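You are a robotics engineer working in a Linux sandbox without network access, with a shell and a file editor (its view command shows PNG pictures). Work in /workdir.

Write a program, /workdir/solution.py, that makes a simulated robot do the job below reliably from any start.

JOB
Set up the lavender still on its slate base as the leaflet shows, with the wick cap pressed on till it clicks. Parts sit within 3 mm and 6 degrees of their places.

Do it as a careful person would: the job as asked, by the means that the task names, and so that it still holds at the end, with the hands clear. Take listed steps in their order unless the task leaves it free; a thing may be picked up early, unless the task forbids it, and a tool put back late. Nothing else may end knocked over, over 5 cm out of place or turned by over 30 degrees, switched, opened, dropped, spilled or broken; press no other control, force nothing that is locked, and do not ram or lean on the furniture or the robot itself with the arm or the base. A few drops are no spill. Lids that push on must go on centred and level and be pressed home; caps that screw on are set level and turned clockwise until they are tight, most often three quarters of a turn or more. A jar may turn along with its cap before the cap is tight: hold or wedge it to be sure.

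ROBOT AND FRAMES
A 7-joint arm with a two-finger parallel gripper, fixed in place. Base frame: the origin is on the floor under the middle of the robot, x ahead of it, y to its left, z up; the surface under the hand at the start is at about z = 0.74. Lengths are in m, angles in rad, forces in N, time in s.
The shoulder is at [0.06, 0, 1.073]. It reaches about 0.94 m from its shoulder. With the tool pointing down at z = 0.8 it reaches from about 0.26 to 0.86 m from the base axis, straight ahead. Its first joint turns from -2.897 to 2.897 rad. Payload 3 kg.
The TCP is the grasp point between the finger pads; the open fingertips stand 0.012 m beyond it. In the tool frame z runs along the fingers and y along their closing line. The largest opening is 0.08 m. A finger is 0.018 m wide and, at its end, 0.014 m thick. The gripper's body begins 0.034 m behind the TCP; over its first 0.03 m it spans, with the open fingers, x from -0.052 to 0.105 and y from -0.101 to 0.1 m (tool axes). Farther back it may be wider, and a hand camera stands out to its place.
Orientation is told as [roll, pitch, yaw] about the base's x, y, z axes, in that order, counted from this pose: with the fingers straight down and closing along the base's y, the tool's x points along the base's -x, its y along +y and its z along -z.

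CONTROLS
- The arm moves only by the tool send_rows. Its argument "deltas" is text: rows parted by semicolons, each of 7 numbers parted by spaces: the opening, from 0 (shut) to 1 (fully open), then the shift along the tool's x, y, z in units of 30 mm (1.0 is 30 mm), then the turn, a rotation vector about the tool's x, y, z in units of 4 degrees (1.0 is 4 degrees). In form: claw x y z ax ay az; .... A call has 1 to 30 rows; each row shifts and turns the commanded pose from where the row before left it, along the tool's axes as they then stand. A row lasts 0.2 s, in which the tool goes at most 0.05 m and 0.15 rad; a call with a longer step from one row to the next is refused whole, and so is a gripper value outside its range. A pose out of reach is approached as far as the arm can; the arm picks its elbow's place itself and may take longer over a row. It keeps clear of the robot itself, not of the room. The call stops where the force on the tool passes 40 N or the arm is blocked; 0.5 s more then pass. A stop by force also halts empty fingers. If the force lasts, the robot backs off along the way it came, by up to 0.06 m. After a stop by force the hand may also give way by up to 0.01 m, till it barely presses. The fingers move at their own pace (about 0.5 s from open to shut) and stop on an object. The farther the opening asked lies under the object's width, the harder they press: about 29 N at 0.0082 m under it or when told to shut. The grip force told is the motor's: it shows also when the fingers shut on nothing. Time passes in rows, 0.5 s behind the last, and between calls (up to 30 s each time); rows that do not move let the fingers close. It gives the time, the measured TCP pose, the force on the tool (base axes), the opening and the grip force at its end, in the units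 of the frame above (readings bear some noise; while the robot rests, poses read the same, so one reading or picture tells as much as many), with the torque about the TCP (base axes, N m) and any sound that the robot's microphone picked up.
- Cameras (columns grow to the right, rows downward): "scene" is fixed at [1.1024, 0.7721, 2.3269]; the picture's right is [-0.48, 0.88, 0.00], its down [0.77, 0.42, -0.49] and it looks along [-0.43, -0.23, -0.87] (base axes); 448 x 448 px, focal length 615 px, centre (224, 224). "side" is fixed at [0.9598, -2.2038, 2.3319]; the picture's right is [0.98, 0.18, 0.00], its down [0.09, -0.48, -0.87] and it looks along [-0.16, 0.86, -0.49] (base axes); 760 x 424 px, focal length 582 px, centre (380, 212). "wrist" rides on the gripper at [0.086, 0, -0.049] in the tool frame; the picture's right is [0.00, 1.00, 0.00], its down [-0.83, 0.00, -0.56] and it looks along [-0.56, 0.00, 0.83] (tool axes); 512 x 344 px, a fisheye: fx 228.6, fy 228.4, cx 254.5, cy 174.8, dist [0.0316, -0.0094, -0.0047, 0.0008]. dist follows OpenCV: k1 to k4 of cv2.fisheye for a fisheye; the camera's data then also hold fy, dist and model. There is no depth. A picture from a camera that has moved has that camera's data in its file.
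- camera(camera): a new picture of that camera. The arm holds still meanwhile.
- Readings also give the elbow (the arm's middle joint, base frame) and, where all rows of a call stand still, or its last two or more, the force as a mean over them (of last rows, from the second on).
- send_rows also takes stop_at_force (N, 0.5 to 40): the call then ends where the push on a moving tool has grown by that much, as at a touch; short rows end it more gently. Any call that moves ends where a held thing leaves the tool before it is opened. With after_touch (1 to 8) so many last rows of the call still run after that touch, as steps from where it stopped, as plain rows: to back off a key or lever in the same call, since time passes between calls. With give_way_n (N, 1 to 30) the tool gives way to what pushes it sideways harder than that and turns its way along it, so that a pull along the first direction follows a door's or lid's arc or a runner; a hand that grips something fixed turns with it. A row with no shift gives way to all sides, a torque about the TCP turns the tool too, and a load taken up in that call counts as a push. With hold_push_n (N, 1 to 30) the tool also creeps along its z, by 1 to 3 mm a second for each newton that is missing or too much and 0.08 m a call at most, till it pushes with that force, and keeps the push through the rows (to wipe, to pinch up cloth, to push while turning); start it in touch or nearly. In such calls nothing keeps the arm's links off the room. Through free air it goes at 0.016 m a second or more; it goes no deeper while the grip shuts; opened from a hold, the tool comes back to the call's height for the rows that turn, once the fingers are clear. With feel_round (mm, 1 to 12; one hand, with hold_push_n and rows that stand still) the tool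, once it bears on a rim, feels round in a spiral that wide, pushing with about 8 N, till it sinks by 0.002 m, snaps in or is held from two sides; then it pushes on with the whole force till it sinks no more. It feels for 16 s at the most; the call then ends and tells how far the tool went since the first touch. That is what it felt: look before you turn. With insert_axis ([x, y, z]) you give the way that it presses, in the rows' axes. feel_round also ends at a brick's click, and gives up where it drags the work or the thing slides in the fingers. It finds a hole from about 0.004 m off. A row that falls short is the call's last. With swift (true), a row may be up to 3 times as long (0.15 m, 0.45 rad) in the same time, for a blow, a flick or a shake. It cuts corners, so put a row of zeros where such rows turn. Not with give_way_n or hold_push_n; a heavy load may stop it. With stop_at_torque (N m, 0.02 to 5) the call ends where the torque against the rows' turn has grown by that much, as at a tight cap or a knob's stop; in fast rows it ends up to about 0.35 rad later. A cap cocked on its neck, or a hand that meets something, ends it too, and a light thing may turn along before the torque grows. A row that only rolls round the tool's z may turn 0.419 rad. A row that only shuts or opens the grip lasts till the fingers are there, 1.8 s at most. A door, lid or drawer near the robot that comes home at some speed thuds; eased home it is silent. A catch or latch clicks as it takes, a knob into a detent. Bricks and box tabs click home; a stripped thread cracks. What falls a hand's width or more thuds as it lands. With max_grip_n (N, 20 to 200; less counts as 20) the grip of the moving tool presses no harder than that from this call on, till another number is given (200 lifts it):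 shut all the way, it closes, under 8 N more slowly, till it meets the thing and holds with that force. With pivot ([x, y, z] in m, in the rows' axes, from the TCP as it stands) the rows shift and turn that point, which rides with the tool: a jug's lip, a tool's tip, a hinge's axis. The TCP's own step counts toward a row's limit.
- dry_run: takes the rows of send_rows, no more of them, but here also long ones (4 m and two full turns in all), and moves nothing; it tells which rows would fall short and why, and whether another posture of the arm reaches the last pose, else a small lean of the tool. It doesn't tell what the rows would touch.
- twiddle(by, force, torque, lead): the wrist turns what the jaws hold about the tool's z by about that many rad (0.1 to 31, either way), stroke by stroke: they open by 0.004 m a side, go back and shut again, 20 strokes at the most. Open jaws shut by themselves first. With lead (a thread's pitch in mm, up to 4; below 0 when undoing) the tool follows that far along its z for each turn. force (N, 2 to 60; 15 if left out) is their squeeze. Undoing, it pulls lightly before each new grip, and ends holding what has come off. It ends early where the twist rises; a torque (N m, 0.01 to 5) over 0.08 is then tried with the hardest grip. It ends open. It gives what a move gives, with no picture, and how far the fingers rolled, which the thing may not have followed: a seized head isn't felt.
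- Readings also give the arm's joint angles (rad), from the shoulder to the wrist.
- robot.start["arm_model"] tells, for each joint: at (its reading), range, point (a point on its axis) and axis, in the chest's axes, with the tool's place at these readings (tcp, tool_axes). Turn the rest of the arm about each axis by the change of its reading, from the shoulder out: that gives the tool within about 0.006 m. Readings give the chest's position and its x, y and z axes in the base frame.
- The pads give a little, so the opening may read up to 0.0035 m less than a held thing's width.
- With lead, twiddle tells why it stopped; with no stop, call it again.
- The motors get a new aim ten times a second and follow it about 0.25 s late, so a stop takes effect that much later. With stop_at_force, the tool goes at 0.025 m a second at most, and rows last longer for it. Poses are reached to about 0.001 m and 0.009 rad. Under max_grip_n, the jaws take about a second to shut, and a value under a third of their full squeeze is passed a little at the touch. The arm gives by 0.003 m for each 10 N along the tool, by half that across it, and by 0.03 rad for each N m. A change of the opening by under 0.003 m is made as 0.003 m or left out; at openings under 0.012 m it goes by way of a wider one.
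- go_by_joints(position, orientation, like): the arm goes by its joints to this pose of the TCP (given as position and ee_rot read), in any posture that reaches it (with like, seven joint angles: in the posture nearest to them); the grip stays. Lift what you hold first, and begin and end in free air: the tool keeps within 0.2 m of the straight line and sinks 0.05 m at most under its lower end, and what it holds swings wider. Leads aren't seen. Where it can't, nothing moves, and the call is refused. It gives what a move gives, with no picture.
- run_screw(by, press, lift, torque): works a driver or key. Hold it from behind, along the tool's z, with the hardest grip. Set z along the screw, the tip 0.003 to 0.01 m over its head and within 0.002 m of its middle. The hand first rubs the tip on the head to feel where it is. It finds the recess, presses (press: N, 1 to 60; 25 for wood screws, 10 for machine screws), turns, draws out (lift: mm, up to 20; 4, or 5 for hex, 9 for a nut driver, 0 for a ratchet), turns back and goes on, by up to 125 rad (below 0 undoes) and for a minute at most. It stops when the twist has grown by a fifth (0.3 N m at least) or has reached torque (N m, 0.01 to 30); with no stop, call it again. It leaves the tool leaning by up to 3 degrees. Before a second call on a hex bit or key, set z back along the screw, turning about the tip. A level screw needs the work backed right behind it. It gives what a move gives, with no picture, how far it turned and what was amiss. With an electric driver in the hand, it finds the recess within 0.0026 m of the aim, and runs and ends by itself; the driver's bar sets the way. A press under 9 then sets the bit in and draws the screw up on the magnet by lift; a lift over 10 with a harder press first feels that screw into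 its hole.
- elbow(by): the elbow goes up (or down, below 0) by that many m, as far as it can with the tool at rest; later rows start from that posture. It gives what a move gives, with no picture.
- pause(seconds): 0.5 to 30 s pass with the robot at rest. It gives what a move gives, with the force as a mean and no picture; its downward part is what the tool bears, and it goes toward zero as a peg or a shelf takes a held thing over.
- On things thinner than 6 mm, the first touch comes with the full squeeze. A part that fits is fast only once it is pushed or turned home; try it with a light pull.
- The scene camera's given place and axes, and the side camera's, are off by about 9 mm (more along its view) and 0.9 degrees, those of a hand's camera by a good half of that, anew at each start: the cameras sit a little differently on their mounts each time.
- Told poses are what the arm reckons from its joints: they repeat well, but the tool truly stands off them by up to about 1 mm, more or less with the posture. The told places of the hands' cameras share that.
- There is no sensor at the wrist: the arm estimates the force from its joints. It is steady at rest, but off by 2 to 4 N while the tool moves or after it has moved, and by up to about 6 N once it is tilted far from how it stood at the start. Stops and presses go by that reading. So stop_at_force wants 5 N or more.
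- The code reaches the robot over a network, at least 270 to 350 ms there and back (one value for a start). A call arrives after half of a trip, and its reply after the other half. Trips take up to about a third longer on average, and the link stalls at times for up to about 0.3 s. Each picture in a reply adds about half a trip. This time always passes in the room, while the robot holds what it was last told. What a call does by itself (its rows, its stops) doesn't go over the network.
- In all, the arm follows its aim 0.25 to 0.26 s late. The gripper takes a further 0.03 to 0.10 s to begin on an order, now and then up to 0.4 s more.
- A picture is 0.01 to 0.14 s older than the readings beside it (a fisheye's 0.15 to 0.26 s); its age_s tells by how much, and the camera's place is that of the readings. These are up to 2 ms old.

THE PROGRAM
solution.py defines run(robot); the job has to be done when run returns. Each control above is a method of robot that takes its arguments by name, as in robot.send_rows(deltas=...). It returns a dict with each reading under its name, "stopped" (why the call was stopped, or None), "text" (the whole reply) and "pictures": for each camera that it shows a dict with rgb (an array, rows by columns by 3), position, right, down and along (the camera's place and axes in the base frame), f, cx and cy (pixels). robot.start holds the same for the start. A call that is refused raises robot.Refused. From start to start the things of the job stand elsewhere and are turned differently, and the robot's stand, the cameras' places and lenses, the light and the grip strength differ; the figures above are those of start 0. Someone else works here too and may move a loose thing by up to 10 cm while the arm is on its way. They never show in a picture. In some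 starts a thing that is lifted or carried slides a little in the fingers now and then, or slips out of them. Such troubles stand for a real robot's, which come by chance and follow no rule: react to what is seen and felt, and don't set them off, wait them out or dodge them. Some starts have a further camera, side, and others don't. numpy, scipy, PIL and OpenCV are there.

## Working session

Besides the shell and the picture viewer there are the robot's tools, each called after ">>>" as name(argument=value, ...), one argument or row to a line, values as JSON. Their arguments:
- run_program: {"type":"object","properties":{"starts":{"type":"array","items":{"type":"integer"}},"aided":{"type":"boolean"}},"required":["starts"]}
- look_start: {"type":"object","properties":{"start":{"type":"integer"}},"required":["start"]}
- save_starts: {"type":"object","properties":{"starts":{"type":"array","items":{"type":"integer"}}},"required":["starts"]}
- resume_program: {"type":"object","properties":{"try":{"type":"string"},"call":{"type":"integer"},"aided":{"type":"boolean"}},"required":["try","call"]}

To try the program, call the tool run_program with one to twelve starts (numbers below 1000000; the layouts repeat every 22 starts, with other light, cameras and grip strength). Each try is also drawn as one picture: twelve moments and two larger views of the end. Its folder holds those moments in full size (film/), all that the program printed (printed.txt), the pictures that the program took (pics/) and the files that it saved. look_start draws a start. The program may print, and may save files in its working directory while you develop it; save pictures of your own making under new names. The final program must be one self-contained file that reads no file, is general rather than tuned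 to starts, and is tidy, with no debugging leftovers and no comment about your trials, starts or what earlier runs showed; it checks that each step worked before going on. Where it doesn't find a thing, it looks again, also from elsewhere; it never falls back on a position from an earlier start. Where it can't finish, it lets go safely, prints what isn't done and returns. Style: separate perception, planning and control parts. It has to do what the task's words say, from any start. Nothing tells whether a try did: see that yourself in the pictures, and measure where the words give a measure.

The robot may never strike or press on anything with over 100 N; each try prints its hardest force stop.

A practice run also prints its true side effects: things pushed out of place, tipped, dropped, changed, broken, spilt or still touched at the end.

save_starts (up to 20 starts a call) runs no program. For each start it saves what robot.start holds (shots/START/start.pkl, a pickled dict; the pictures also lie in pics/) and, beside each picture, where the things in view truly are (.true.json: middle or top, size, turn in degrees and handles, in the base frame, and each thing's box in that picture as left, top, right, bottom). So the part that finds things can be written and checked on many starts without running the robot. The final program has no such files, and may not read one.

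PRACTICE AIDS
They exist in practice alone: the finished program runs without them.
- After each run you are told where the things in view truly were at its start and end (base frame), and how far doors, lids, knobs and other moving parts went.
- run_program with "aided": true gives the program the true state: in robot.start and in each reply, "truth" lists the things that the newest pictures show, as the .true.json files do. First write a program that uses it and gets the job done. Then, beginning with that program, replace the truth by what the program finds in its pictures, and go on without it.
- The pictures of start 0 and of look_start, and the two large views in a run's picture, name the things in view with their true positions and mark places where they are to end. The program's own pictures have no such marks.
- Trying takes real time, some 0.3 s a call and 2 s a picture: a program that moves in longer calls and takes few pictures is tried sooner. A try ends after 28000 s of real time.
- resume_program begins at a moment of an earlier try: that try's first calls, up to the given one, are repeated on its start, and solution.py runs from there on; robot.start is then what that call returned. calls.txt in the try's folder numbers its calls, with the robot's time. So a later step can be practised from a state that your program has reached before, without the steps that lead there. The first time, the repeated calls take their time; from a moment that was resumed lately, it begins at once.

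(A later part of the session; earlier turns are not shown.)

View /workdir/view/m.png

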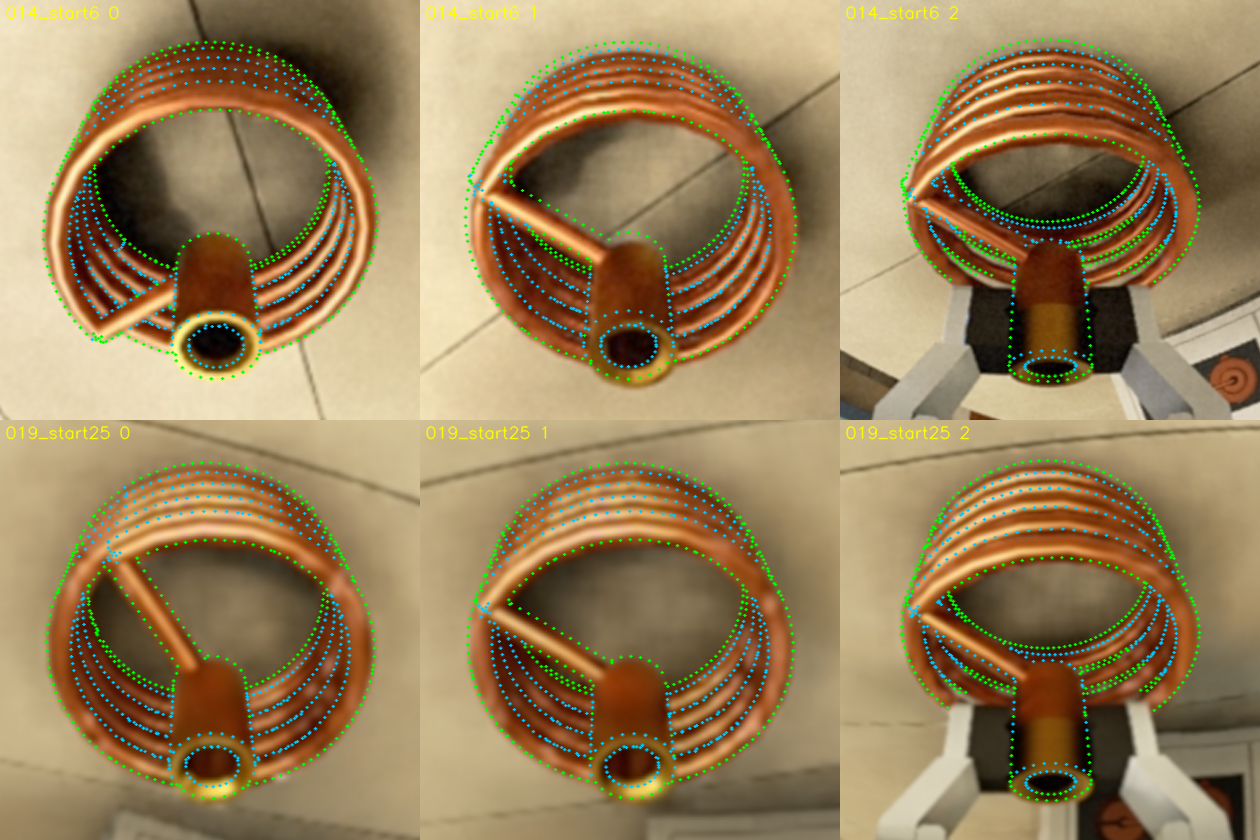

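```bash
cd /workdir; ls; ls dev dev/src runs | head -150; wc -l dev/src/*
```

```text
dev
pics
runs
shots
solution.py
start0
view
dev:
build.sh
cal0.py
cal1.py
e1.py
e2.py
e3.py
e4.py
ed.py
ed1.py
ed2.py
ed3.py
ed4.py
ed5.py
ed6.py
f1.py
f10.py
f11.py
f2.py
f3.py
f4.py
f5.py
f6.py
f7.py
f8.py
f9.py
g1.py
g2.py
geo.py
h1.py
h2.py
h3.py
h4.py
h5.py
h6.py
i1.py
i2.py
i3.py
i4.py
i5.py
i6.py
i7.py
i8.py
i9.py
j1.py
j2.py
j3.py
j4.py
k1.py
k2.py
k3.py
k4.py
k5.py
k6.py
k7.py
k8.py
k9.py
leaf.py
lg.sh
lg2.sh
logs.py
m1.py
m2.py
m3.py
m4.py
mont.py
mot.py
mounts007.pkl
n1.py
n2.py
n3.py
n4.py
n5.py
n6.py
n6b.py
n7.py
n8.py
n9.py
p2.py
par.sh
prof.py
q1.py
q2.py
q3.py
q4.py
q5.py
q6.py
q7.py
q8.py
q9.py
r1.py
r2.py
r3.py
r4.py
r5.py
r6.py
r7.py
r8.py
score.py
slides.py
sol.py
solution_v3_standalone.py
src
src_v1
src_v2
src_v3
src_v4
src_v5
st.py
t1.py
tools.py
x0.npy
x1.py
x2.py
x3.py
x4.py
x5.py

dev/src:
a_base.py
b1_shapes.py
b2_parts.py
c1_see.py
c2_cal.py
c3_find.py
c4_scene.py
d1_plan.py
d2_parts.py
d3_choice.py
e1_hand.py
f1_job.py
g_dev.py

runs:
002_start1
003_start0
004_start0
005_start0
006_start1
007_start0
007_start1
007_start2
007_start3
007_start4
007_start5
007_start6
007_start7
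007_start8
007_start9
008_start0
   125 dev/src/a_base.py
   295 dev/src/b1_shapes.py
    84 dev/src/b2_parts.py
   152 dev/src/c1_see.py
    26 dev/src/c2_cal.py
   258 dev/src/c3_find.py
   367 dev/src/c4_scene.py
   303 dev/src/d1_plan.py
   152 dev/src/d2_parts.py
   128 dev/src/d3_choice.py
   179 dev/src/e1_hand.py
   442 dev/src/f1_job.py
    43 dev/src/g_dev.py
  2554 total
```

```bash
cd /workdir; cat dev/src/a_base.py dev/src/b1_shapes.py dev/src/b2_parts.py
```

```text
"""Sets up the lavender still on its slate base, step by step as the leaflet shows.

The parts of this file: geometry, models of the things, perception (hand camera only),
planning, control, and the job itself. Poses are 4 x 4 matrices; lengths are in m
unless a table says mm.
"""
import contextlib
import copy
import functools
import itertools
from collections import Counter, defaultdict
from dataclasses import dataclass, replace

import cv2
import numpy as np
from scipy import ndimage
from scipy.optimize import least_squares
from scipy.spatial import ConvexHull, Delaunay, cKDTree
from scipy.spatial.transform import Rotation

MM = 0.001
UP = np.array([0.0, 0.0, 1.0])
TABLE_LEVEL = 0.74


class Trouble(Exception):
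    """Something didn't go as planned. `spot` is where to look, if not under the hand."""

    def __init__(self, what, spot=None):
        super().__init__(what)
        self.spot = spot


class Blocked(Trouble):
    """The hand or the arm met something on its way."""


# ======================================================================================
# Geometry
# ======================================================================================

def pose(position=(0, 0, 0), rotvec=(0, 0, 0)):
    result = np.eye(4)
    result[:3, :3] = Rotation.from_rotvec(rotvec).as_matrix()
    result[:3, 3] = position
    return result


def upright(position, yaw=0.0):
    return pose(position, (0, 0, yaw))


def spin(angle):
    return pose(rotvec=(0, 0, angle))


def tip(angle):
    return pose(rotvec=(0, angle, 0))


def inverse(frame):
    result = np.eye(4)
    result[:3, :3] = frame[:3, :3].T
    result[:3, 3] = -frame[:3, 3] @ frame[:3, :3]
    return result


def apply(frame, points):
    return np.asarray(points) @ frame[:3, :3].T + frame[:3, 3]


def shifted(frame, shift):
    result = frame.copy()
    result[:3, 3] += shift
    return result


def raised(frame, height):
    return shifted(frame, height * UP)


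def turned(frame, rotvec, centre):
    """The frame after a turn (base axes) about this point."""
    return pose(centre, rotvec) @ shifted(frame, -np.asarray(centre))


def rotvec_of(frame):
    return Rotation.from_matrix(frame[:3, :3]).as_rotvec()


def yaw_of(frame):
    return np.arctan2(frame[1, 0] - frame[0, 1], frame[0, 0] + frame[1, 1])


def tilt_of(frame):
    return np.arccos(np.clip(frame[2, 2], -1, 1))


def gap(first, second):
    return np.linalg.norm(first[:3, 3] - second[:3, 3])


def level_gap(first, second):
    return np.linalg.norm(first[:2, 3] - second[:2, 3])


def angle_between(first, second):
    return np.linalg.norm(rotvec_of(inverse(first) @ second))


def wrapped(angle, period=2 * np.pi):
    return (angle + period / 2) % period - period / 2


def unit(vectors):
    return vectors / np.maximum(np.linalg.norm(vectors, axis=-1, keepdims=True), 1e-12)


def heading(angle):
    return np.stack([np.cos(angle), np.sin(angle), np.zeros_like(angle)], -1)


def grid(*axes):
    return np.stack(np.meshgrid(*axes, indexing="ij"), -1)


# ======================================================================================
# Models of the things (tables in mm, from the middle of each thing's foot)
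# ======================================================================================

SPACING = 2.5 * MM


def steps_between(first, last, spacing=SPACING):
    first, last = np.asarray(first, float), np.asarray(last, float)
    return np.linspace(first, last, int(np.linalg.norm(last - first) / spacing) + 2)


class Lathe:
    """A solid of revolution about an upright axis, from its (radius, height) corners."""

    CELL = 0.25 * MM

    def __init__(self, colour, corners, at=(0, 0)):
        self.colour = colour
        self.origin = np.array([*at, 0]) * MM
        self.corners = corners = np.array(corners, float) * MM
        count = max(24, int(2 * np.pi * corners[:, 0].max() / SPACING))
        outward = heading(np.linspace(0, 2 * np.pi, count + 1))
        sides = unit(np.roll(corners, -1, 0) - corners)
        faces = sides[:, ::-1] * [1, -1]
        sharp = np.sum(sides * np.roll(sides, 1, 0), 1) < np.cos(0.6)
        blended = unit(faces + np.roll(faces, 1, 0))

        def swept(section):
            return section[:, None, :1] * outward + section[:, None, 1:] * UP

        self.patches, self.creases = [], []
        for this, following in enumerate(np.roll(range(len(corners)), -1)):
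            if corners[this, 0] + corners[following, 0] == 0:
                continue
            section = steps_between(corners[this], corners[following])
            ends = [faces[this] if sharp[k] else blended[k] for k in (this, following)]
            normals = unit(np.linspace(*ends, len(section)))
            self.patches.append((self.origin + swept(section), swept(normals)))
            if sharp[this] and corners[this, 0] > 0:
                circle = self.origin + swept(section[:1])[0, 1:]
                self.creases.append((circle, np.cross(UP, outward[1:])))
        self.low = corners.min(0) - 2 * MM
        filled = np.zeros(((corners.max(0) + 2 * MM - self.low) / self.CELL).astype(int), np.uint8)
        polygon = np.where(corners[:, :1] == 0, corners - [2 * MM, 0], corners)
        cv2.fillPoly(filled, [np.rint((polygon - self.low)[:, ::-1] / self.CELL).astype(int)], 1)
        self.core = ndimage.distance_transform_edt(filled) * self.CELL > 0.7 * MM

    def holds(self, points):
        local = points - self.origin
        section = np.stack([np.hypot(local[:, 0], local[:, 1]), local[:, 2]], 1)
        index = np.rint((section - self.low) / self.CELL).astype(int)
        return self.core[tuple(np.clip(index, 0, np.array(self.core.shape) - 1).T)]


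class Tube:
    """A round bar along a path."""

    def __init__(self, colour, path, radius):
        self.colour, self.radius = colour, radius * MM
        path = np.array(path, float) * MM
        reach = np.r_[0, np.cumsum(np.linalg.norm(np.diff(path, axis=0), axis=1))]

        def resampled(spacing):
            marks = steps_between(0, reach[-1], spacing)
            return np.stack([np.interp(marks, reach, axis) for axis in path.T], 1)

        spine = resampled(SPACING)
        along = unit(np.gradient(spine, axis=0))
        least_used = np.eye(3)[np.abs(along).max(0).argmin()]
        first = unit(np.cross(along, least_used))
        angles = np.linspace(0, 2 * np.pi, 21)[:, None]
        normals = (first[:, None] * np.cos(angles)
                   + np.cross(along, first)[:, None] * np.sin(angles))
        points = spine[:, None] + self.radius * normals
        self.patches = [(points, normals)]
        self.creases = [(points[k, 1:], np.cross(along[k], normals[k, 1:])) for k in (0, -1)]
        self.spine = cKDTree(resampled(MM))
        self.low = path.min(0) - self.radius - 3 * MM
        empty = np.ones(self.cells(path.max(0) + self.radius + 3 * MM), bool)
        empty[tuple(self.cells(self.spine.data).T)] = False
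        self.close = ndimage.distance_transform_edt(empty) < radius + 1.3

    def cells(self, points):
        return ((points - self.low) / MM).astype(int)

    def holds(self, points):
        held = self.close[tuple(np.clip(self.cells(points), 0, np.array(self.close.shape) - 1).T)]
        distance, index = self.spine.query(points[held])
        held[held] = (distance < self.radius - 0.45 * MM) & (index > 0) & (index < self.spine.n - 1)
        return held


class Block:
    """A box between two corners, leaning back about the x axis by `lean`."""

    def __init__(self, colour, low, high, lean=0.0, spacing=2 * SPACING):
        self.colour = colour
        self.low, self.high = np.array(low) * MM, np.array(high) * MM
        self.axes = Rotation.from_euler("x", lean).as_matrix()
        points = grid(*(steps_between(*ends, spacing) for ends in zip(self.low, self.high)))
        points = points @ self.axes
        self.patches, self.creases = [], []
        for axis, direction in enumerate(self.axes):
            for end, sign in ((0, -1), (-1, 1)):
                face = np.take(points, end, axis)
                self.patches.append((face, np.broadcast_to(sign * direction, face.shape)))
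            for first, second in itertools.product((0, -1), repeat=2):
                line = np.moveaxis(points, axis, 0)[:, first, second]
                self.creases.append((line, np.broadcast_to(direction, line.shape)))

    def holds(self, points):
        local = points @ self.axes.T
        return np.all((local > self.low + 0.45 * MM) & (local < self.high - 0.45 * MM), 1)


class Shape:
    """A rigid thing made of solids. It looks the same again after a turn by `period`
    about its upright axis (0: after any turn) and, if `reversible`, upside down."""

    def __init__(self, *solids, period=0.0, reversible=False):
        self.solids, self.period, self.reversible = solids, period, reversible
        points, normals, colours, links = [], [], [], []
        for solid in solids:
            for patch, facing in solid.patches:
                index = len(colours) + np.arange(patch[..., 0].size).reshape(patch.shape[:2])
                links += [np.stack([index[1:].ravel(), index[:-1].ravel()], 1),
                          np.stack([index[:, 1:].ravel(), index[:, :-1].ravel()], 1)]
                points.append(patch.reshape(-1, 3))
                normals.append(facing.reshape(-1, 3))
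                colours += [solid.colour] * index.size
        self.points, self.normals = np.concatenate(points), np.concatenate(normals)
        self.colours, self.links = np.array(colours), np.concatenate(links)
        creases = [crease for solid in solids for crease in solid.creases]
        self.crease_points, self.crease_lines = map(np.concatenate, zip(*creases))
        self.spacing = np.linalg.norm(np.diff(self.points[self.links], axis=1), axis=2).max()
        self.low, self.high = self.points.min(0), self.points.max(0)
        self.middle = (self.low + self.high) / 2 * UP
        self.radius = np.linalg.norm(self.points[:, :2], axis=1).max()
        self.extent = np.linalg.norm(self.points - self.middle, axis=1).max()
        self.sparse = thinned(self.points, max(self.radius / 16, 4 * MM))
        self.cloud = self.points[thinned(self.points, SPACING)]
        self.tree = cKDTree(self.cloud)
        self.hull = self.points[ConvexHull(self.points).vertices]

    @functools.cache
    def turns(self):
        angles = np.arange(0, 6.28, self.period or np.radians(12))
        return np.array([spin(angle) for angle in angles])

    @functools.cache
    def symmetries(self):
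        """The motions after which the thing is the same again."""
        flipped = turned(np.eye(4), (0, np.pi, 0), self.middle) @ self.turns()
        return np.concatenate([self.turns(), flipped][:1 + self.reversible])

    def resting(self, attitude):
        """The thing's frame when it is turned so and touches z = 0, its middle over the origin."""
        x, y, _ = apply(attitude, self.middle)
        return shifted(attitude, (-x, -y, -apply(attitude, self.hull)[:, 2].min()))

    @functools.cache
    def stable_tilts(self, roll=0.0):
        """The tilts at which the thing comes to rest, each with how far from it the thing
        still falls back."""
        tilts = np.radians(np.arange(181))
        hull = apply(spin(roll), self.hull - self.cloud.mean(0))
        heights = np.array([-apply(tip(tilt), hull)[:, 2].min() for tilt in tilts])
        peaks = tilts[heights == ndimage.maximum_filter1d(heights, 7, mode="mirror")]
        dips = tilts[heights == ndimage.minimum_filter1d(heights, 15, mode="mirror")]
        dips = dips[dips < 2] if self.reversible else dips
        return [(tilt, np.abs(peaks - tilt).min()) for tilt in dips]

    @functools.cache
    def fallen_rests(self):
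        """The thing's frames when it lies on z = 0 otherwise than on its foot. A round
        thing may also balance on its widest part."""
        rolls = (np.pi / 2, -np.pi / 2) if self.period else (0.0,)
        attitudes = [(tilt, roll) for roll in rolls
                     for tilt, _ in self.stable_tilts(roll) if tilt > 1]
        if not self.period and all(abs(tilt - np.pi / 2) > 0.1 for tilt, _ in attitudes):
            attitudes.append((np.pi / 2, 0.0))
        return [self.resting(tip(tilt) @ spin(roll)) for tilt, roll in attitudes]

    def blocks(self, starts, directions):
        """Which of these rays run through the thing."""
        with np.errstate(divide="ignore", invalid="ignore"):
            planes = (np.array([self.low, self.high])[:, None] - starts) / directions
        enter = np.maximum(planes.min(0).max(1), 0.5 * MM)
        length = np.maximum(np.nan_to_num(planes.max(0).min(1) - enter), 0)
        counts = np.ceil(length / (1.5 * MM)).astype(int)
        ray = np.repeat(np.arange(len(starts)), counts)
        step = np.arange(len(ray)) - np.repeat(np.cumsum(counts) - counts, counts)
        samples = starts[ray] + (enter[ray] + step * 1.5 * MM)[:, None] * directions[ray]
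        blocked = np.zeros(len(starts), bool)
        for solid in self.solids:
            blocked[ray[solid.holds(samples)]] = True
        return blocked

    def edges(self, eye):
        """Points of the creases and contours as seen from `eye`, hidden ones too, each
        with the direction across its edge."""
        facing = np.sum(self.normals * (eye - self.points), 1)
        first, second = self.links[facing[self.links[:, 0]] * facing[self.links[:, 1]] < 0].T
        share = (facing[first] / (facing[first] - facing[second]))[:, None]
        points = self.points[first] * (1 - share) + self.points[second] * share
        across = self.normals[first] * (1 - share) + self.normals[second] * share
        crease_across = np.cross(self.crease_lines, eye - self.crease_points)
        return (np.concatenate([points, self.crease_points]),
                unit(np.concatenate([across, crease_across])))


def thinned(points, cell):
    """Indices that keep one point in each cell of this size."""
    return np.unique(np.floor(points / cell).astype(int), axis=0, return_index=True)[1]


class Body:
    """A shape at a pose."""

    def __init__(self, shape, frame):
        self.shape, self.frame = shape, frame
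        self.middle = apply(frame, shape.middle)
        self.stands = tilt_of(frame) < 0.01

    def moved(self, change):
        """The body after a shift and a turn (base axes) about its middle."""
        return Body(self.shape, shifted(turned(self.frame, change[3:], self.middle), change[:3]))

    def blocks(self, starts, directions):
        back = inverse(self.frame)
        return self.shape.blocks(apply(back, starts), directions @ back[:3, :3].T)

    def cloud(self):
        return apply(self.frame, self.shape.cloud)

    def rolled(self, rotvec):
        """The body after a turn (base axes) about its bulk, resting as low as before."""
        body = Body(self.shape, turned(self.frame, rotvec, self.cloud().mean(0)))
        return Body(self.shape, raised(body.frame, self.footprint[0, 2] - body.footprint[0, 2]))

    def lies_like(self, other):
        """Whether the two bodies rest on the same side."""
        return ((self.frame @ self.shape.symmetries())[:, 2, :3] @ other.frame[2, :3]).max() > 0.95

    def same_as(self, other):
        return (np.linalg.norm(self.middle - other.middle) < MM and self.lies_like(other)
                and abs(self.frame[:3, 2] @ other.frame[:3, 2] - 1) < 0.01)

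    def runs_into(self, other):
        """Whether the two bodies would take up the same space."""
        shape = self.shape
        inner = (shape.points - 2.5 * MM * shape.normals)[shape.sparse]
        inner = apply(inverse(other.frame) @ self.frame, inner)
        return np.any([solid.holds(inner) for solid in other.shape.solids], 0).mean() > 0.04

    def footprint(self):
        """The corners of the body's outline as seen from above, at the level of its foot."""
        corners = apply(self.frame, self.shape.hull)
        corners[:, 2] = corners[:, 2].min()
        return corners[ConvexHull(corners[:, :2]).vertices]

    def covers(self, points):
        """Which points lie within the footprint."""
        sides = np.roll(self.footprint, -1, 0) - self.footprint
        return (np.cross(sides, points[:, None] - self.footprint)[..., 2] >= 0).all(1)

    def probes(self):
        """Points on the lower part of the skin, most on what shows from above, and points
        just off it; each with the skin's colour."""
        shape, up = self.shape, self.frame[2, :3]
        points, normals = shape.points[shape.sparse], shape.normals[shape.sparse]
        exposed = ~shape.blocks(points + MM * normals, np.broadcast_to(up + 1e-6, points.shape))
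        exposed &= apply(self.frame, points)[:, 2] < 0.12
        weights = np.cumsum((0.25 + (normals @ up).clip(-0.25)) * exposed)
        chosen = np.searchsorted(weights, np.linspace(0, weights[-1], 82)[1:-1])
        colours = shape.colours[shape.sparse][chosen]
        aside = points[chosen] + 10 * MM * normals[chosen]
        free = shape.tree.query(aside)[0] > 8 * MM
        return ((apply(self.frame, points[chosen]), colours),
                (apply(self.frame, aside[free]), colours[free]))


def disc(radius, low, high):
    return [(0, low), (radius, low), (radius, high), (0, high)]


def hoop(inner, outer, low, high):
    return [(inner, low), (outer, low), (outer, high), (inner, high)]


def cup(inner, outer, low, floor, high):
    return [(0, low), (outer, low), (outer, high), (inner, high), (inner, floor), (0, floor)]

def bends(corners, radius):
    """A path through these corners with each one rounded off to this radius."""
    corners = np.array(corners, float)
    path = [corners[0]]
    for before, corner, after in zip(corners, corners[1:], corners[2:]):
        back, onward = unit(before - corner), unit(after - corner)
        half = np.arccos(back @ onward) / 2
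        centre = corner + unit(back + onward) * radius / np.sin(half)
        ends = [corner + side * radius / np.tan(half) - centre for side in (back, onward)]
        path += list(centre + radius * unit(np.linspace(*ends, 12)))
    return path + [corners[-1]]


def helix(radius, low, high, turns):
    angles = np.linspace(-2 * np.pi * turns, 0, 200)
    return radius * heading(angles) + np.linspace(low, high, 200)[:, None] * UP


LUGS = 48 * heading(np.radians([90, 210, 330]))
FLAME, DROP = np.array([[-72.5, 0, 0], [72.5, 0, 0]])
HOLES = np.concatenate([FLAME + LUGS, DROP + LUGS])

SLATE = Shape(Block("grey", (-150, -70, 0), (150, 70, 18)),
              *(Lathe("grey", hoop(4.5, 7.7, 17, 18.3), at=hole[:2]) for hole in HOLES),
              Lathe("brass", hoop(21.5, 25.5, 17, 22), at=FLAME[:2]),
              Lathe("grey", hoop(21.5, 25.5, 17, 22), at=DROP[:2]), period=2 * np.pi)
BURNER = Shape(Lathe("brass", [(0, 0), (20, 0), (20, 19.5), (18, 22), (8.8, 22), (8, 29), (0, 29)]))
BEAKER = Shape(Lathe("grey", cup(17, 20, 0, 3, 42)))
CAP = Shape(Lathe("grey", [(0, 0), (13, 0), (13, 16.2), (3, 18), (3, 25.3), (0, 25.3)]))
LEG = Shape(Lathe("black", disc(7, 11, 61)),
            Lathe("grey", [(0, 0), (2.8, 0), (4, 2), (4, 70), (2.8, 72), (0, 72)]), reversible=True)
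RING = Shape(Lathe("black", hoop(44.6, 50.5, 0, 14)),
             *(Lathe("black", disc(10, 0, 14), at=lug[:2]) for lug in LUGS),
             period=2 * np.pi / 3, reversible=True)
BOILER = Shape(Lathe("copper", [(0, 0), (43, 0), (43, 8), (51, 8), (53.5, 22), (54, 34),
                                (49.6, 44.7), (41.5, 54.5), (28, 59), (28, 74), (24.3, 74),
                                (24.3, 55), (0, 55)]))
BUCKET = Shape(Lathe("copper", [(0, 0), (43, 0), (43, 8), (51, 8), (51, 70), (47.7, 70),
                                (47.7, 12), (0, 12)]))
COLUMN = Shape(Lathe("copper", [(0, 0), (22.7, 0), (22.7, 9.5), (28, 9.5), (28, 52), (24.3, 52),
                                (24.3, 14), (0, 14)]))
CARTRIDGE = Shape(Lathe("grey", disc(22, 0, 20.4)),
                  Lathe("purple", [(0, 20), (20.7, 20), (19, 24.4), (0, 24.4)]))
HEAD = Shape(Lathe("copper", [(0, 0), (22.7, 0), (22.7, 9.5), (28, 9.5), (30, 20), (29.3, 28.7),
                              (24, 37.3), (16, 43), (9.4, 46), (0, 46)]),
             Lathe("brass", cup(5.8, 9.4, 45, 46, 60)))
COIL = Shape(Tube("copper", helix(41.5, 3.4, 49.6, 4), 3.4),
             Tube("copper", helix(41.5, 3.4, 3.4, 1), 3.4),
             Tube("copper", [(41.5, 0, 49.6), (0, 0, 55.1)], 3.4),
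             Lathe("brass", cup(5.8, 9.4, 54.6, 72, 86)), period=2 * np.pi)
PIPE_PATH = bends([(-72.5, 0, 70), (-72.5, 0, 110), (72.5, 0, 55), (72.5, 0, 0)], 14)
PIPE = Shape(Tube("copper", PIPE_PATH, 5), Tube("wood", [(-24.6, 0, 91.8), (14.5, 0, 77)], 9),
             period=2 * np.pi)
RACK = Shape(Block("wood", (-62, -42, 0), (62, 42, 20)), period=np.pi)
STAND = Shape(Block("wood", (-92, -25, -12), (92, 25, 0)),
              Block("wood", (-83, -10.5, -1), (-62, 10.5, 70)),
              Lathe("wood", disc(11, 69, 84), at=FLAME[:2]),
              Lathe("wood", disc(11, -1, 14), at=DROP[:2]), period=2 * np.pi)
PIPE_IN_STAND = Shape(*PIPE.solids, *STAND.solids, period=2 * np.pi)
LEAFLET = Shape(Block("grey", (-210, 0, 6), (210, 4, 305), lean=0.5, spacing=10 * MM),
                period=2 * np.pi)
# How high over the table the things stand that are laid out in a holder.
FOOT_HEIGHTS = {LEG: 9 * MM, PIPE_IN_STAND: 12 * MM}

# The hand, in the tool's frame; a finger's y counts from its pad.
FINGER = Shape(Block("black", (-10, 0, -10), (10, 15, 12), spacing=SPACING),
               Block("grey", (-11, 0, -22), (11, 22, -9)),
               Block("grey", (-12, 0, -36), (12, 29, -21)))
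PALM = Shape(Block("grey", (-32, -103, -105), (32, 103, -34), spacing=7 * MM),
             Block("grey", (-54, -18, -90), (-20, 18, -34), spacing=7 * MM),
             Block("grey", (70, -18, -75), (107, 18, -34), spacing=7 * MM),
             Block("grey", (20, -18, -120), (95, 18, -70), spacing=7 * MM))

CAMERA_MOUNT = pose((0.086, 0, -0.0494), Rotation.from_matrix(
    [[0, -0.8265, -0.563], [1, 0, 0], [0, -0.563, 0.8265]]).as_rotvec())
PALM_ROWS = 24
FINGER_ROW = 240
LENS_CIRCLE = 255


def fingers(tool, opening):
    return [Body(FINGER, tool @ spin(turn) @ pose((0, opening / 2, 0))) for turn in (0, np.pi)]
```

```bash
cd /workdir; cat dev/src/c1_see.py dev/src/c2_cal.py dev/src/c3_find.py
```

```text
# ======================================================================================
# Perception
# ======================================================================================

class View:
    """A picture of the hand camera, with the tool's pose and the opening at that time."""

    def __init__(self, picture, tool, opening, mount):
        self.tool, self.opening = tool, opening
        self.camera = tool @ mount
        self.focal = np.array([picture["f"], picture.get("fy", picture["f"])])
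        self.centre = np.array([picture["cx"], picture["cy"]])
        self.distortion = np.r_[picture["dist"][::-1], 1]
        self.rgb = cv2.GaussianBlur(np.asarray(picture["rgb"], np.float32), (0, 0), 0.6)
        self.size = np.array(self.rgb.shape[1::-1])
        dx, dy = (cv2.Sobel(self.rgb, -1, *order, scale=1 / 8) for order in ((1, 0), (0, 1)))
        tensor = np.stack([dx * dx - dy * dy, 2 * dx * dy], -1).sum(2)
        power = (dx * dx + dy * dy).sum(2)
        self.grain = max(np.sqrt(np.percentile(power[40:240, 100:400], 20)), 1.0)
        self.ridges = tensor / (power[..., None] + (4 * self.grain) ** 2)

    @property
    def eye(self):
        return self.camera[:3, 3]

    def project(self, points, camera=None):
        local = apply(inverse(self.camera if camera is None else camera), points)
        off_axis = np.maximum(np.hypot(local[..., 0], local[..., 1]), 1e-9)
        angle = np.minimum(np.arctan2(off_axis, local[..., 2]), 1.6)
        scale = angle * np.polyval(self.distortion, angle ** 2) / off_axis
        return self.centre + self.focal * local[..., :2] * scale[..., None]

    def shows(self, pixels):
        """Which pixels lie in the picture, inside the lens's circle and off the palm."""
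        inside = np.all((pixels > 3) & (pixels < self.size - [4, PALM_ROWS]), -1)
        return inside & (np.linalg.norm(pixels - self.centre, axis=-1) < LENS_CIRCLE)

    def sees(self, points, bodies):
        """Which points neither these bodies nor the fingers hide."""
        seen = self.shows(self.project(points))
        for body in [*bodies, *fingers(self.tool, self.opening)]:
            seen[seen] = ~body.blocks(points[seen], unit(self.eye - points[seen]))
        return seen


def sample(image, pixels, smooth=cv2.INTER_LINEAR):
    """The image's values at an array of (column, row) places."""
    places = pixels.reshape(-1, 2).astype(np.float32)
    count = len(places)
    places = np.resize(places, (count // 4096 + 1, min(4096, count + 1), 2))
    values = cv2.remap(image, places, None, smooth, borderMode=cv2.BORDER_REPLICATE)
    channels = image.shape[2:]
    return values.reshape(-1, *channels)[:count].reshape(*pixels.shape[:-1], *channels)


class Outline:
    """The edges of a body that a view should show, in the body's own frame."""

    def __init__(self, view, body, others=(), cell=1.5):
        self.view = view
        eye = apply(inverse(body.frame), view.eye)
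        points, across = body.shape.edges(eye)
        placed = apply(body.frame, points)
        seen = np.flatnonzero(view.sees(placed, [body, *others]))
        seen = seen[thinned(view.project(placed[seen]), cell)]
        self.points, self.across = points[seen], across[seen]
        self.pixels = view.project(placed[seen])
        self.normals = unit(view.project(apply(body.frame, self.points + 1e-4 * self.across))
                            - self.pixels)
        rays = unit(self.points - eye)
        covered = [body.shape.blocks(self.points + side * 1.3 * MM * self.across - 0.2 * rays, rays)
                   for side in (1, -1)]
        self.outer = covered[0] != covered[1]
        self.weights = np.where(self.outer, 1.0, 0.5)

    def agreement(self, pixels):
        """How well the picture's edges run along the outline, were it at these pixels."""
        x, y = self.normals.T
        ridges = sample(self.view.ridges, pixels)
        return (ridges[..., 0] * (x * x - y * y) + ridges[..., 1] * 2 * x * y) @ self.weights

    def measure(self, frame, reach):
        """For each point: how far (px) the picture's nearest edge lies from it, and how
        clear that edge is (0 to 1)."""
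        pixels = self.view.project(apply(frame, self.points))
        offsets = np.arange(-reach - 0.75, reach + 1, 0.5)
        colours = sample(self.view.rgb, pixels[:, None] + offsets[:, None] * self.normals[:, None],
                         cv2.INTER_CUBIC)
        slope = np.linalg.norm(np.diff(colours, axis=1), axis=2) / 0.5
        before, middle, after = slope[:, :-2], slope[:, 1:-1], slope[:, 2:]
        places = offsets[1:-2] + 0.25
        peaks = middle * ((middle >= before) & (middle > after))
        best = np.argmax(np.sqrt(peaks) * np.exp(-(places / reach) ** 2), 1)
        before, peak, after = np.array([before, peaks, after])[:, np.arange(len(best)), best]
        fine = 0.25 * (after - before) / np.maximum(2 * peak - before - after, 1e-6)
        clarity = peak ** 2 / (peak ** 2 + (4 * self.view.grain) ** 2)
        return places[best] + np.clip(fine, -0.25, 0.25), clarity


def pixel_rates(outline, body):
    """How the outline's pixels move with each of the six changes of `Body.moved`."""
    here = outline.view.project(apply(body.frame, outline.points))
    return np.stack([outline.view.project(apply(body.moved(change).frame, outline.points)) - here
                     for change in 1e-4 * np.eye(6)], -1) / 1e-4


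def shifts_within(reach, step, rise=0.0):
    marks = np.arange(-reach, reach + step / 2, step)
    heights = np.linspace(-rise, rise, 1 + 2 * int(np.ceil(rise / step / 2)))
    shifts = grid(marks, marks, heights).reshape(-1, 3)
    return shifts[np.linalg.norm(shifts[:, :2], axis=1) < reach + step / 2]


def search(body, views, shifts, others=()):
    """The one of these shifts at which the pictures' edges agree best with the body."""
    score, weight = np.zeros(len(shifts)), 1e-6
    for view in views:
        outline = Outline(view, body, others, cell=3)
        if len(outline.points):
            points = apply(body.frame, outline.points)
            score += outline.agreement(view.project(points + shifts[:, None]))
            weight += outline.weights.sum()
    best = score.argmax()
    return Body(body.shape, shifted(body.frame, shifts[best])), score[best] / weight


def refine(body, views, leeway, others=(), reaches=(3, 2, 1.5, 1.5)):
    """Moves the body, within the leeway of the six changes, onto the pictures' edges.
    Gives it back with the share of its outer edges that the pictures show."""
    start, change, leeway = body, np.zeros(6), np.asarray(leeway, float)
    for round_, reach in enumerate(reaches):
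        if round_ % 2 == 0:
            outlines = [Outline(view, body, others) for view in views]
            outlines = [outline for outline in outlines if len(outline.points)]
            if not outlines:
                return start, 0.0
        rates = np.concatenate([np.einsum("pi,pik->pk", o.normals, pixel_rates(o, body))
                                for o in outlines]) * leeway
        misses, clarity = np.concatenate([o.measure(body.frame, reach) for o in outlines], 1)
        trust = clarity * np.concatenate([o.weights for o in outlines])
        step = np.zeros(6)
        for _ in range(6):
            weights = trust / (1 + ((misses - rates @ step) / (0.3 * reach)) ** 2) ** 2 / 4
            step = np.linalg.solve((rates.T * weights) @ rates + np.eye(6),
                                   (rates.T * weights) @ misses - change)
        change += step
        body = start.moved(change * leeway)
    outer = np.concatenate([o.outer for o in outlines])
    shown = clarity * (np.abs(misses - rates @ step) < 0.9)
    return body, shown[outer].sum() / max(outer.sum(), 20)


def calibrate(views, slate):
    """Fits the camera's mount to the slate's holes as these views show them. Gives the
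    mount, the slate, and how far (px) the views still disagree."""
    holes = (HOLES + [0, 0, 18.3]) * MM
    sightings = []
    for view in views:
        guess, _ = search(slate, [view], shifts_within(12 * MM, MM, rise=6 * MM))
        fitted, shown = refine(guess, [view], [5 * MM] * 3 + [0.02] * 3,
                               reaches=(4, 3, 2, 1.5, 1.5))
        points = apply(fitted.frame, holes)
        seen = view.sees(points, []) & (shown > 0.4)
        sightings.append((view, holes[seen], view.project(points[seen])))

    def misses(unknown):
        mount = CAMERA_MOUNT @ pose(unknown[:3], unknown[3:6])
        frame = upright(unknown[6:9], unknown[9])
        errors = [view.project(apply(frame, points), view.tool @ mount) - pixels
                  for view, points, pixels in sightings]
        return np.r_[np.concatenate(errors).ravel(), unknown[:6] * 20]

    start = np.r_[np.zeros(6), slate.frame[:3, 3], yaw_of(slate.frame)]
    fit = least_squares(misses, start, x_scale=MM, loss="soft_l1", f_scale=0.5)
    spread = fit.fun.std() if len(fit.fun) > 40 else np.inf
    return (CAMERA_MOUNT @ pose(fit.x[:3], fit.x[3:6]),
            Body(SLATE, upright(fit.x[6:9], fit.x[9])), spread)


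# Brightness, red over green and green over blue (logarithms, counted from the table top's)
# of each colour: their usual values and their spreads.
COLOURS = {
    "copper": ((-1.2, 0.78, 0.42), (0.8, 0.28, 0.28)),
    "brass": ((-1.1, 0.28, 0.82), (0.6, 0.14, 0.28)),
    "purple": ((-0.8, 0.22, -0.92), (0.5, 0.14, 0.22)),
    "black": ((-2.3, 0.07, -0.03), (0.6, 0.16, 0.22)),
    "grey": ((-0.4, -0.11, -0.22), (0.7, 0.07, 0.09)),
    "wood": ((-0.8, 0.18, 0.21), (0.45, 0.07, 0.09)),
    "table": ((-0.1, 0.00, 0.00), (0.45, 0.035, 0.04)),
}


# Qualities of a fit: enough to search no further, to go by, to keep believing in a thing,
# to look closer.
CERTAIN, SURE, PLAUSIBLE, WORTH_A_LOOK = 0.58, 0.4, 0.3, 0.18


def tint(rgb):
    """The cubic term undoes the camera's flattening of highlights."""
    levels = np.log(np.maximum(rgb, 0) + 8) + 0.55 * (rgb / 255) ** 3
    red, green, blue = np.moveaxis(levels, -1, 0)
    return np.stack([green, red - green, green - blue], -1)


def table_tint(views):
    """The tint of the table top, as the commonest one in the middle of the pictures."""
    tints = np.concatenate([tint(view.rgb[60:230:4, 150:360:4]).reshape(-1, 3) for view in views])
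    tints = tints[tints[:, 0] > np.percentile(tints[:, 0], 40)]
    middle = np.median(tints, 0)
    for width in (0.2, 0.1, 0.06, 0.06):
        middle = np.median(tints[np.linalg.norm((tints - middle)[:, 1:], axis=1) < width], 0)
    return middle


def colour_odds(view, table):
    """For each colour, an image of how likely (0 to 255) each pixel is to show it."""
    tints = tint(view.rgb) - table
    odds = {name: np.exp(-0.5 * (((tints - usual) / spread) ** 2).sum(-1)) / np.prod(spread)
            for name, (usual, spread) in COLOURS.items()}
    total = sum(odds.values()) + 0.1
    return {name: (255 * value / total).astype(np.uint8) for name, value in odds.items()}


def colour_share(body, views, others=()):
    """How far the body has its own colours in the pictures, and the table round it not."""
    shape, inside, outside = body.shape, [np.zeros(1)], [np.zeros(1)]
    points, colours = apply(body.frame, shape.points[shape.sparse]), shape.colours[shape.sparse]
    normals = shape.normals[shape.sparse] @ body.frame[:3, :3].T
    round_it = body.footprint + 8 * MM * unit((body.footprint - body.middle) * [1, 1, 0])
    for view in views:
        seen = np.sum(normals * unit(view.eye - points), 1) > 0.4
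        seen[seen] = view.sees(points[seen], [body, *others])
        for colour in set(colours[seen]):
            pixels = view.project(points[seen & (colours == colour)])
            inside.append(sample(view.odds[colour], pixels) / 255)
        bare = view.sees(round_it, [])
        for other in (body, *others):
            bare &= ~other.blocks(np.tile(view.eye, (len(bare), 1)), unit(round_it - view.eye))
        pixels = view.project(round_it[bare])
        outside.append(sample(view.odds[shape.solids[0].colour], pixels) / 255)
    return np.concatenate(inside).mean() * (1 - np.concatenate(outside).mean())


def unexplained(view, bodies):
    """The view with the colours toned down where these bodies account for them. A grey
    body doesn't account for what is much brighter than most of it. The leaflet is printed
    with pictures of the parts, so it accounts for any colour."""
    brightness = tint(view.rgb)[..., 0]
    explained = {name: np.zeros(brightness.shape, bool) for name in COLOURS}
    for body in bodies:
        points = apply(body.frame, body.shape.points)
        pixels = view.project(points)
        for colour in set(body.shape.colours):
            chosen = view.shows(pixels) & (body.shape.colours == colour)
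            if not chosen.any():
                continue
            spots = np.ones(brightness.shape, np.uint8)
            spots[tuple(pixels[chosen, ::-1].astype(int).T)] = 0
            distance = np.linalg.norm(points[chosen] - view.eye, axis=1).mean()
            radius = 1.5 + 0.8 * body.shape.spacing * view.focal[0] / distance
            covered = cv2.distanceTransform(spots, cv2.DIST_L2, 3) < radius
            if colour == "grey" and body.shape is not LEAFLET:
                covered &= brightness < np.median(brightness[covered]) + 0.35
            for name in COLOURS if body.shape is LEAFLET else [colour]:
                explained[name] |= covered
    rest = copy.copy(view)
    rest.odds = {name: np.where(explained[name], odds // 3, odds)
                 for name, odds in view.odds.items()}
    return rest


class ColourVolume:
    """The space over a stretch of the table, with the colours that the views agree on."""

    CELL, LAYER, LAYERS = 4 * MM, 8 * MM, 16

    def __init__(self, views, middle, reach, level):
        self.level, self.matches = level, {}
        self.places = grid(*(np.arange(at - reach, at + reach, self.CELL) for at in middle[:2]))
        layers = [self.layer(views, level + self.LAYER * (index + 0.5))
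                  for index in range(self.LAYERS)]
        self.colours = dict(zip(COLOURS, zip(*layers)))

    def layer(self, views, height):
        cells = np.insert(self.places, 2, height, axis=2)
        votes, voters = 0, 0.3
        for view in views:
            pixels = view.project(cells)
            seen = view.shows(pixels) & (pixels[..., 1] < FINGER_ROW)
            votes += seen * np.array([sample(view.odds[name], pixels) for name in COLOURS], "f4")
            voters += seen
        return (votes / 255 / voters).astype(np.float32) ** 2

    def match(self, probes, yaw):
        """Over the stretch: how well a thing's colours fill it and end at its skin."""
        score = np.zeros(self.places.shape[:2], np.float32)
        for (points, colours), weight in zip(probes, (1.0, -0.8)):
            for point, colour in zip(apply(spin(yaw), points), colours):
                index = np.clip(int(point[2] / self.LAYER), 0, self.LAYERS - 1)
                shift = np.c_[np.eye(2), -np.rint(point[1::-1] / self.CELL)]
                score += weight / len(points) * cv2.warpAffine(
                    self.colours[colour][index], shift, score.shape[::-1], flags=cv2.INTER_NEAREST)
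        return score

    def peaks(self, model, yaws):
        """The likeliest frames for a body that is given as it would rest at the origin."""
        probes, score, best_yaw = model.probes(), -1, 0
        for yaw in yaws:
            match = self.match(probes, yaw)
            score, best_yaw = np.maximum(score, match), np.where(match > score, yaw, best_yaw)
        near_table = ndimage.uniform_filter(self.colours["table"][0], 60) > 0.1
        peaks = (score == ndimage.maximum_filter(score, 7)) & (score > 0.01) & near_table
        order = np.argsort(-score[peaks])[:200]
        return [upright((*place, self.level), yaw) @ model.frame
                for place, yaw in zip(self.places[peaks][order], best_yaw[peaks][order])]

    def candidates(self, model, count, taken, yaws=None):
        """The likeliest bodies of this model that keep clear of the taken ones."""
        key = model.shape, model.frame.tobytes()
        if key not in self.matches:
            period, radius = turning(model)
            every = np.arange(0, period + 1e-6, 8 * MM / radius)
            self.matches[key] = self.peaks(model, every if yaws is None else yaws)
        bodies = (Body(model.shape, frame) for frame in self.matches[key])
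        return list(itertools.islice((body for body in bodies if has_room(body, taken)), count))


def turning(body):
    """After what turn about the vertical the body looks the same, and how far out it reaches."""
    if np.linalg.norm(body.frame[:2, 2]) < 0.01:
        return body.shape.period, body.shape.radius
    return np.pi * (2 - body.shape.reversible), body.shape.extent


def laid_out(shape):
    return Body(shape, upright(FOOT_HEIGHTS.get(shape, 0.0) * UP))


def has_room(body, others):
    """Whether the body is within the arm's reach and has its bit of table to itself."""
    if not 0.2 < np.linalg.norm(body.middle[:2]) < 1.05:
        return False
    inner = 0.6 * body.footprint + 0.4 * body.middle
    return not any(other.covers(inner).any() for other in others)


def nearest_views(views, body, count):
    """The views that show the body largest."""
    showing = [view for view in views if view.sees(body.middle[None], [])[0]]
    return sorted(showing, key=lambda view: np.linalg.norm(view.eye - body.middle))[:count]


def around(frame, bodies):
    """The bodies that may hide something at this pose from a camera above it."""
    return [body for body in bodies if level_gap(body.frame, frame) < body.shape.extent + 0.15]


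def settle(body, views, reach, others=(), turn=None):
    """Fits a body that rests within `reach` and `turn` of where it is thought to be. Gives
    it back with the fit's quality (0 to 1)."""
    period, radius = turning(body)
    turn = min(period / 2, 1.5 * reach / radius if turn is None else turn)
    turns = np.linspace(-turn, turn, 1 + 2 * int(turn * radius / (2.5 * MM)))
    shifts = shifts_within(reach, max(reach / 8, MM))
    body, _ = best_of(search(body.moved(angle * np.eye(6)[5]), views, shifts, others)
                      for angle in turns)
    body, shown = refine(body, views, [5 * MM, 5 * MM, 0, 0, 0, 0.1 * bool(period)], others)
    return body, shown * np.sqrt(colour_share(body, views, others))


def weigh(body, views, others):
    """Fits a body that colours suggest, either way round; it counts less if only one view
    shows it."""
    ways = [body, body.rolled(np.pi * UP)][:1 + (turning(body)[0] > 4)]
    turn = np.pi if body.shape is RING else None
    views = nearest_views(views, body, 3)
    body, quality = best_of(settle(way, views, 8 * MM, others, turn) for way in ways)
    return body, quality * len(nearest_views(views, body, 2)) / 2


def best_of(fits):
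    return max(fits, key=lambda fit: fit[1], default=(None, 0.0))


def marks_shown(slate, views):
    """How much brighter the white marks round the slate's holes are than the holes."""
    circle = heading(np.linspace(0, 2 * np.pi, 8, endpoint=False))
    marks = (HOLES[:, None] + 18 * UP + np.array([6, 13])[:, None, None, None] * circle) * MM
    marks = apply(slate.frame, marks)
    inner, outer = np.mean([sample(view.rgb, view.project(marks)).mean((1, 2, 3))
                            for view in views], 0)
    return inner - outer


def find_slate(volume, views):
    slate, quality = best_of(settle(body, nearest_views(views, body, 2), reach, turn=0.15)
                             for body in volume.candidates(laid_out(SLATE), 3, [])
                             for reach in (16 * MM, 40 * MM, 56 * MM))
    if quality < 0.25:
        return None
    ways = [Body(SLATE, slate.frame @ spin(turn)) for turn in (0, np.pi)]
    return max(ways, key=lambda way: marks_shown(way, nearest_views(views, way, 3)))


def find_leaflet(volume, views, taken):
    """The leaflet leans at the back of the table, facing the robot."""
    facing = np.arange(-1.5, 0, 0.04)
    fits = [(body, 0) for body in volume.candidates(laid_out(LEAFLET), 6, taken, facing)]
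    for _ in range(2):
        fits = [settle(body, nearest_views(views, body, 3), 40 * MM, taken, turn=0.12)
                for body, _ in fits]
    leaflet, quality = best_of(fits)
    return leaflet if quality > 0.3 else None


def find_parts(volume, views, wanted, taken):
    """Finds things of the wanted shapes that stand as they are laid out, the surest first,
    each on a spot of its own. Also gives the fits that were too poor to go by."""
    wanted, found, fits = list(wanted), [], {}
    while True:
        options = []
        for shape in set(wanted):
            count = 3 if shape.period else 12
            for body in volume.candidates(laid_out(shape), count, taken + found):
                key = shape, *body.middle
                if key not in fits:
                    fits[key] = weigh(body, views, taken + found)
                options.append(fits[key])
        options = [fit for fit in options if has_room(fit[0], taken + found)]
        body, quality = best_of(options)
        if quality < SURE:
            return found, options
        body.quality = quality  # DEV
        found.append(body)
        wanted.remove(body.shape)
```

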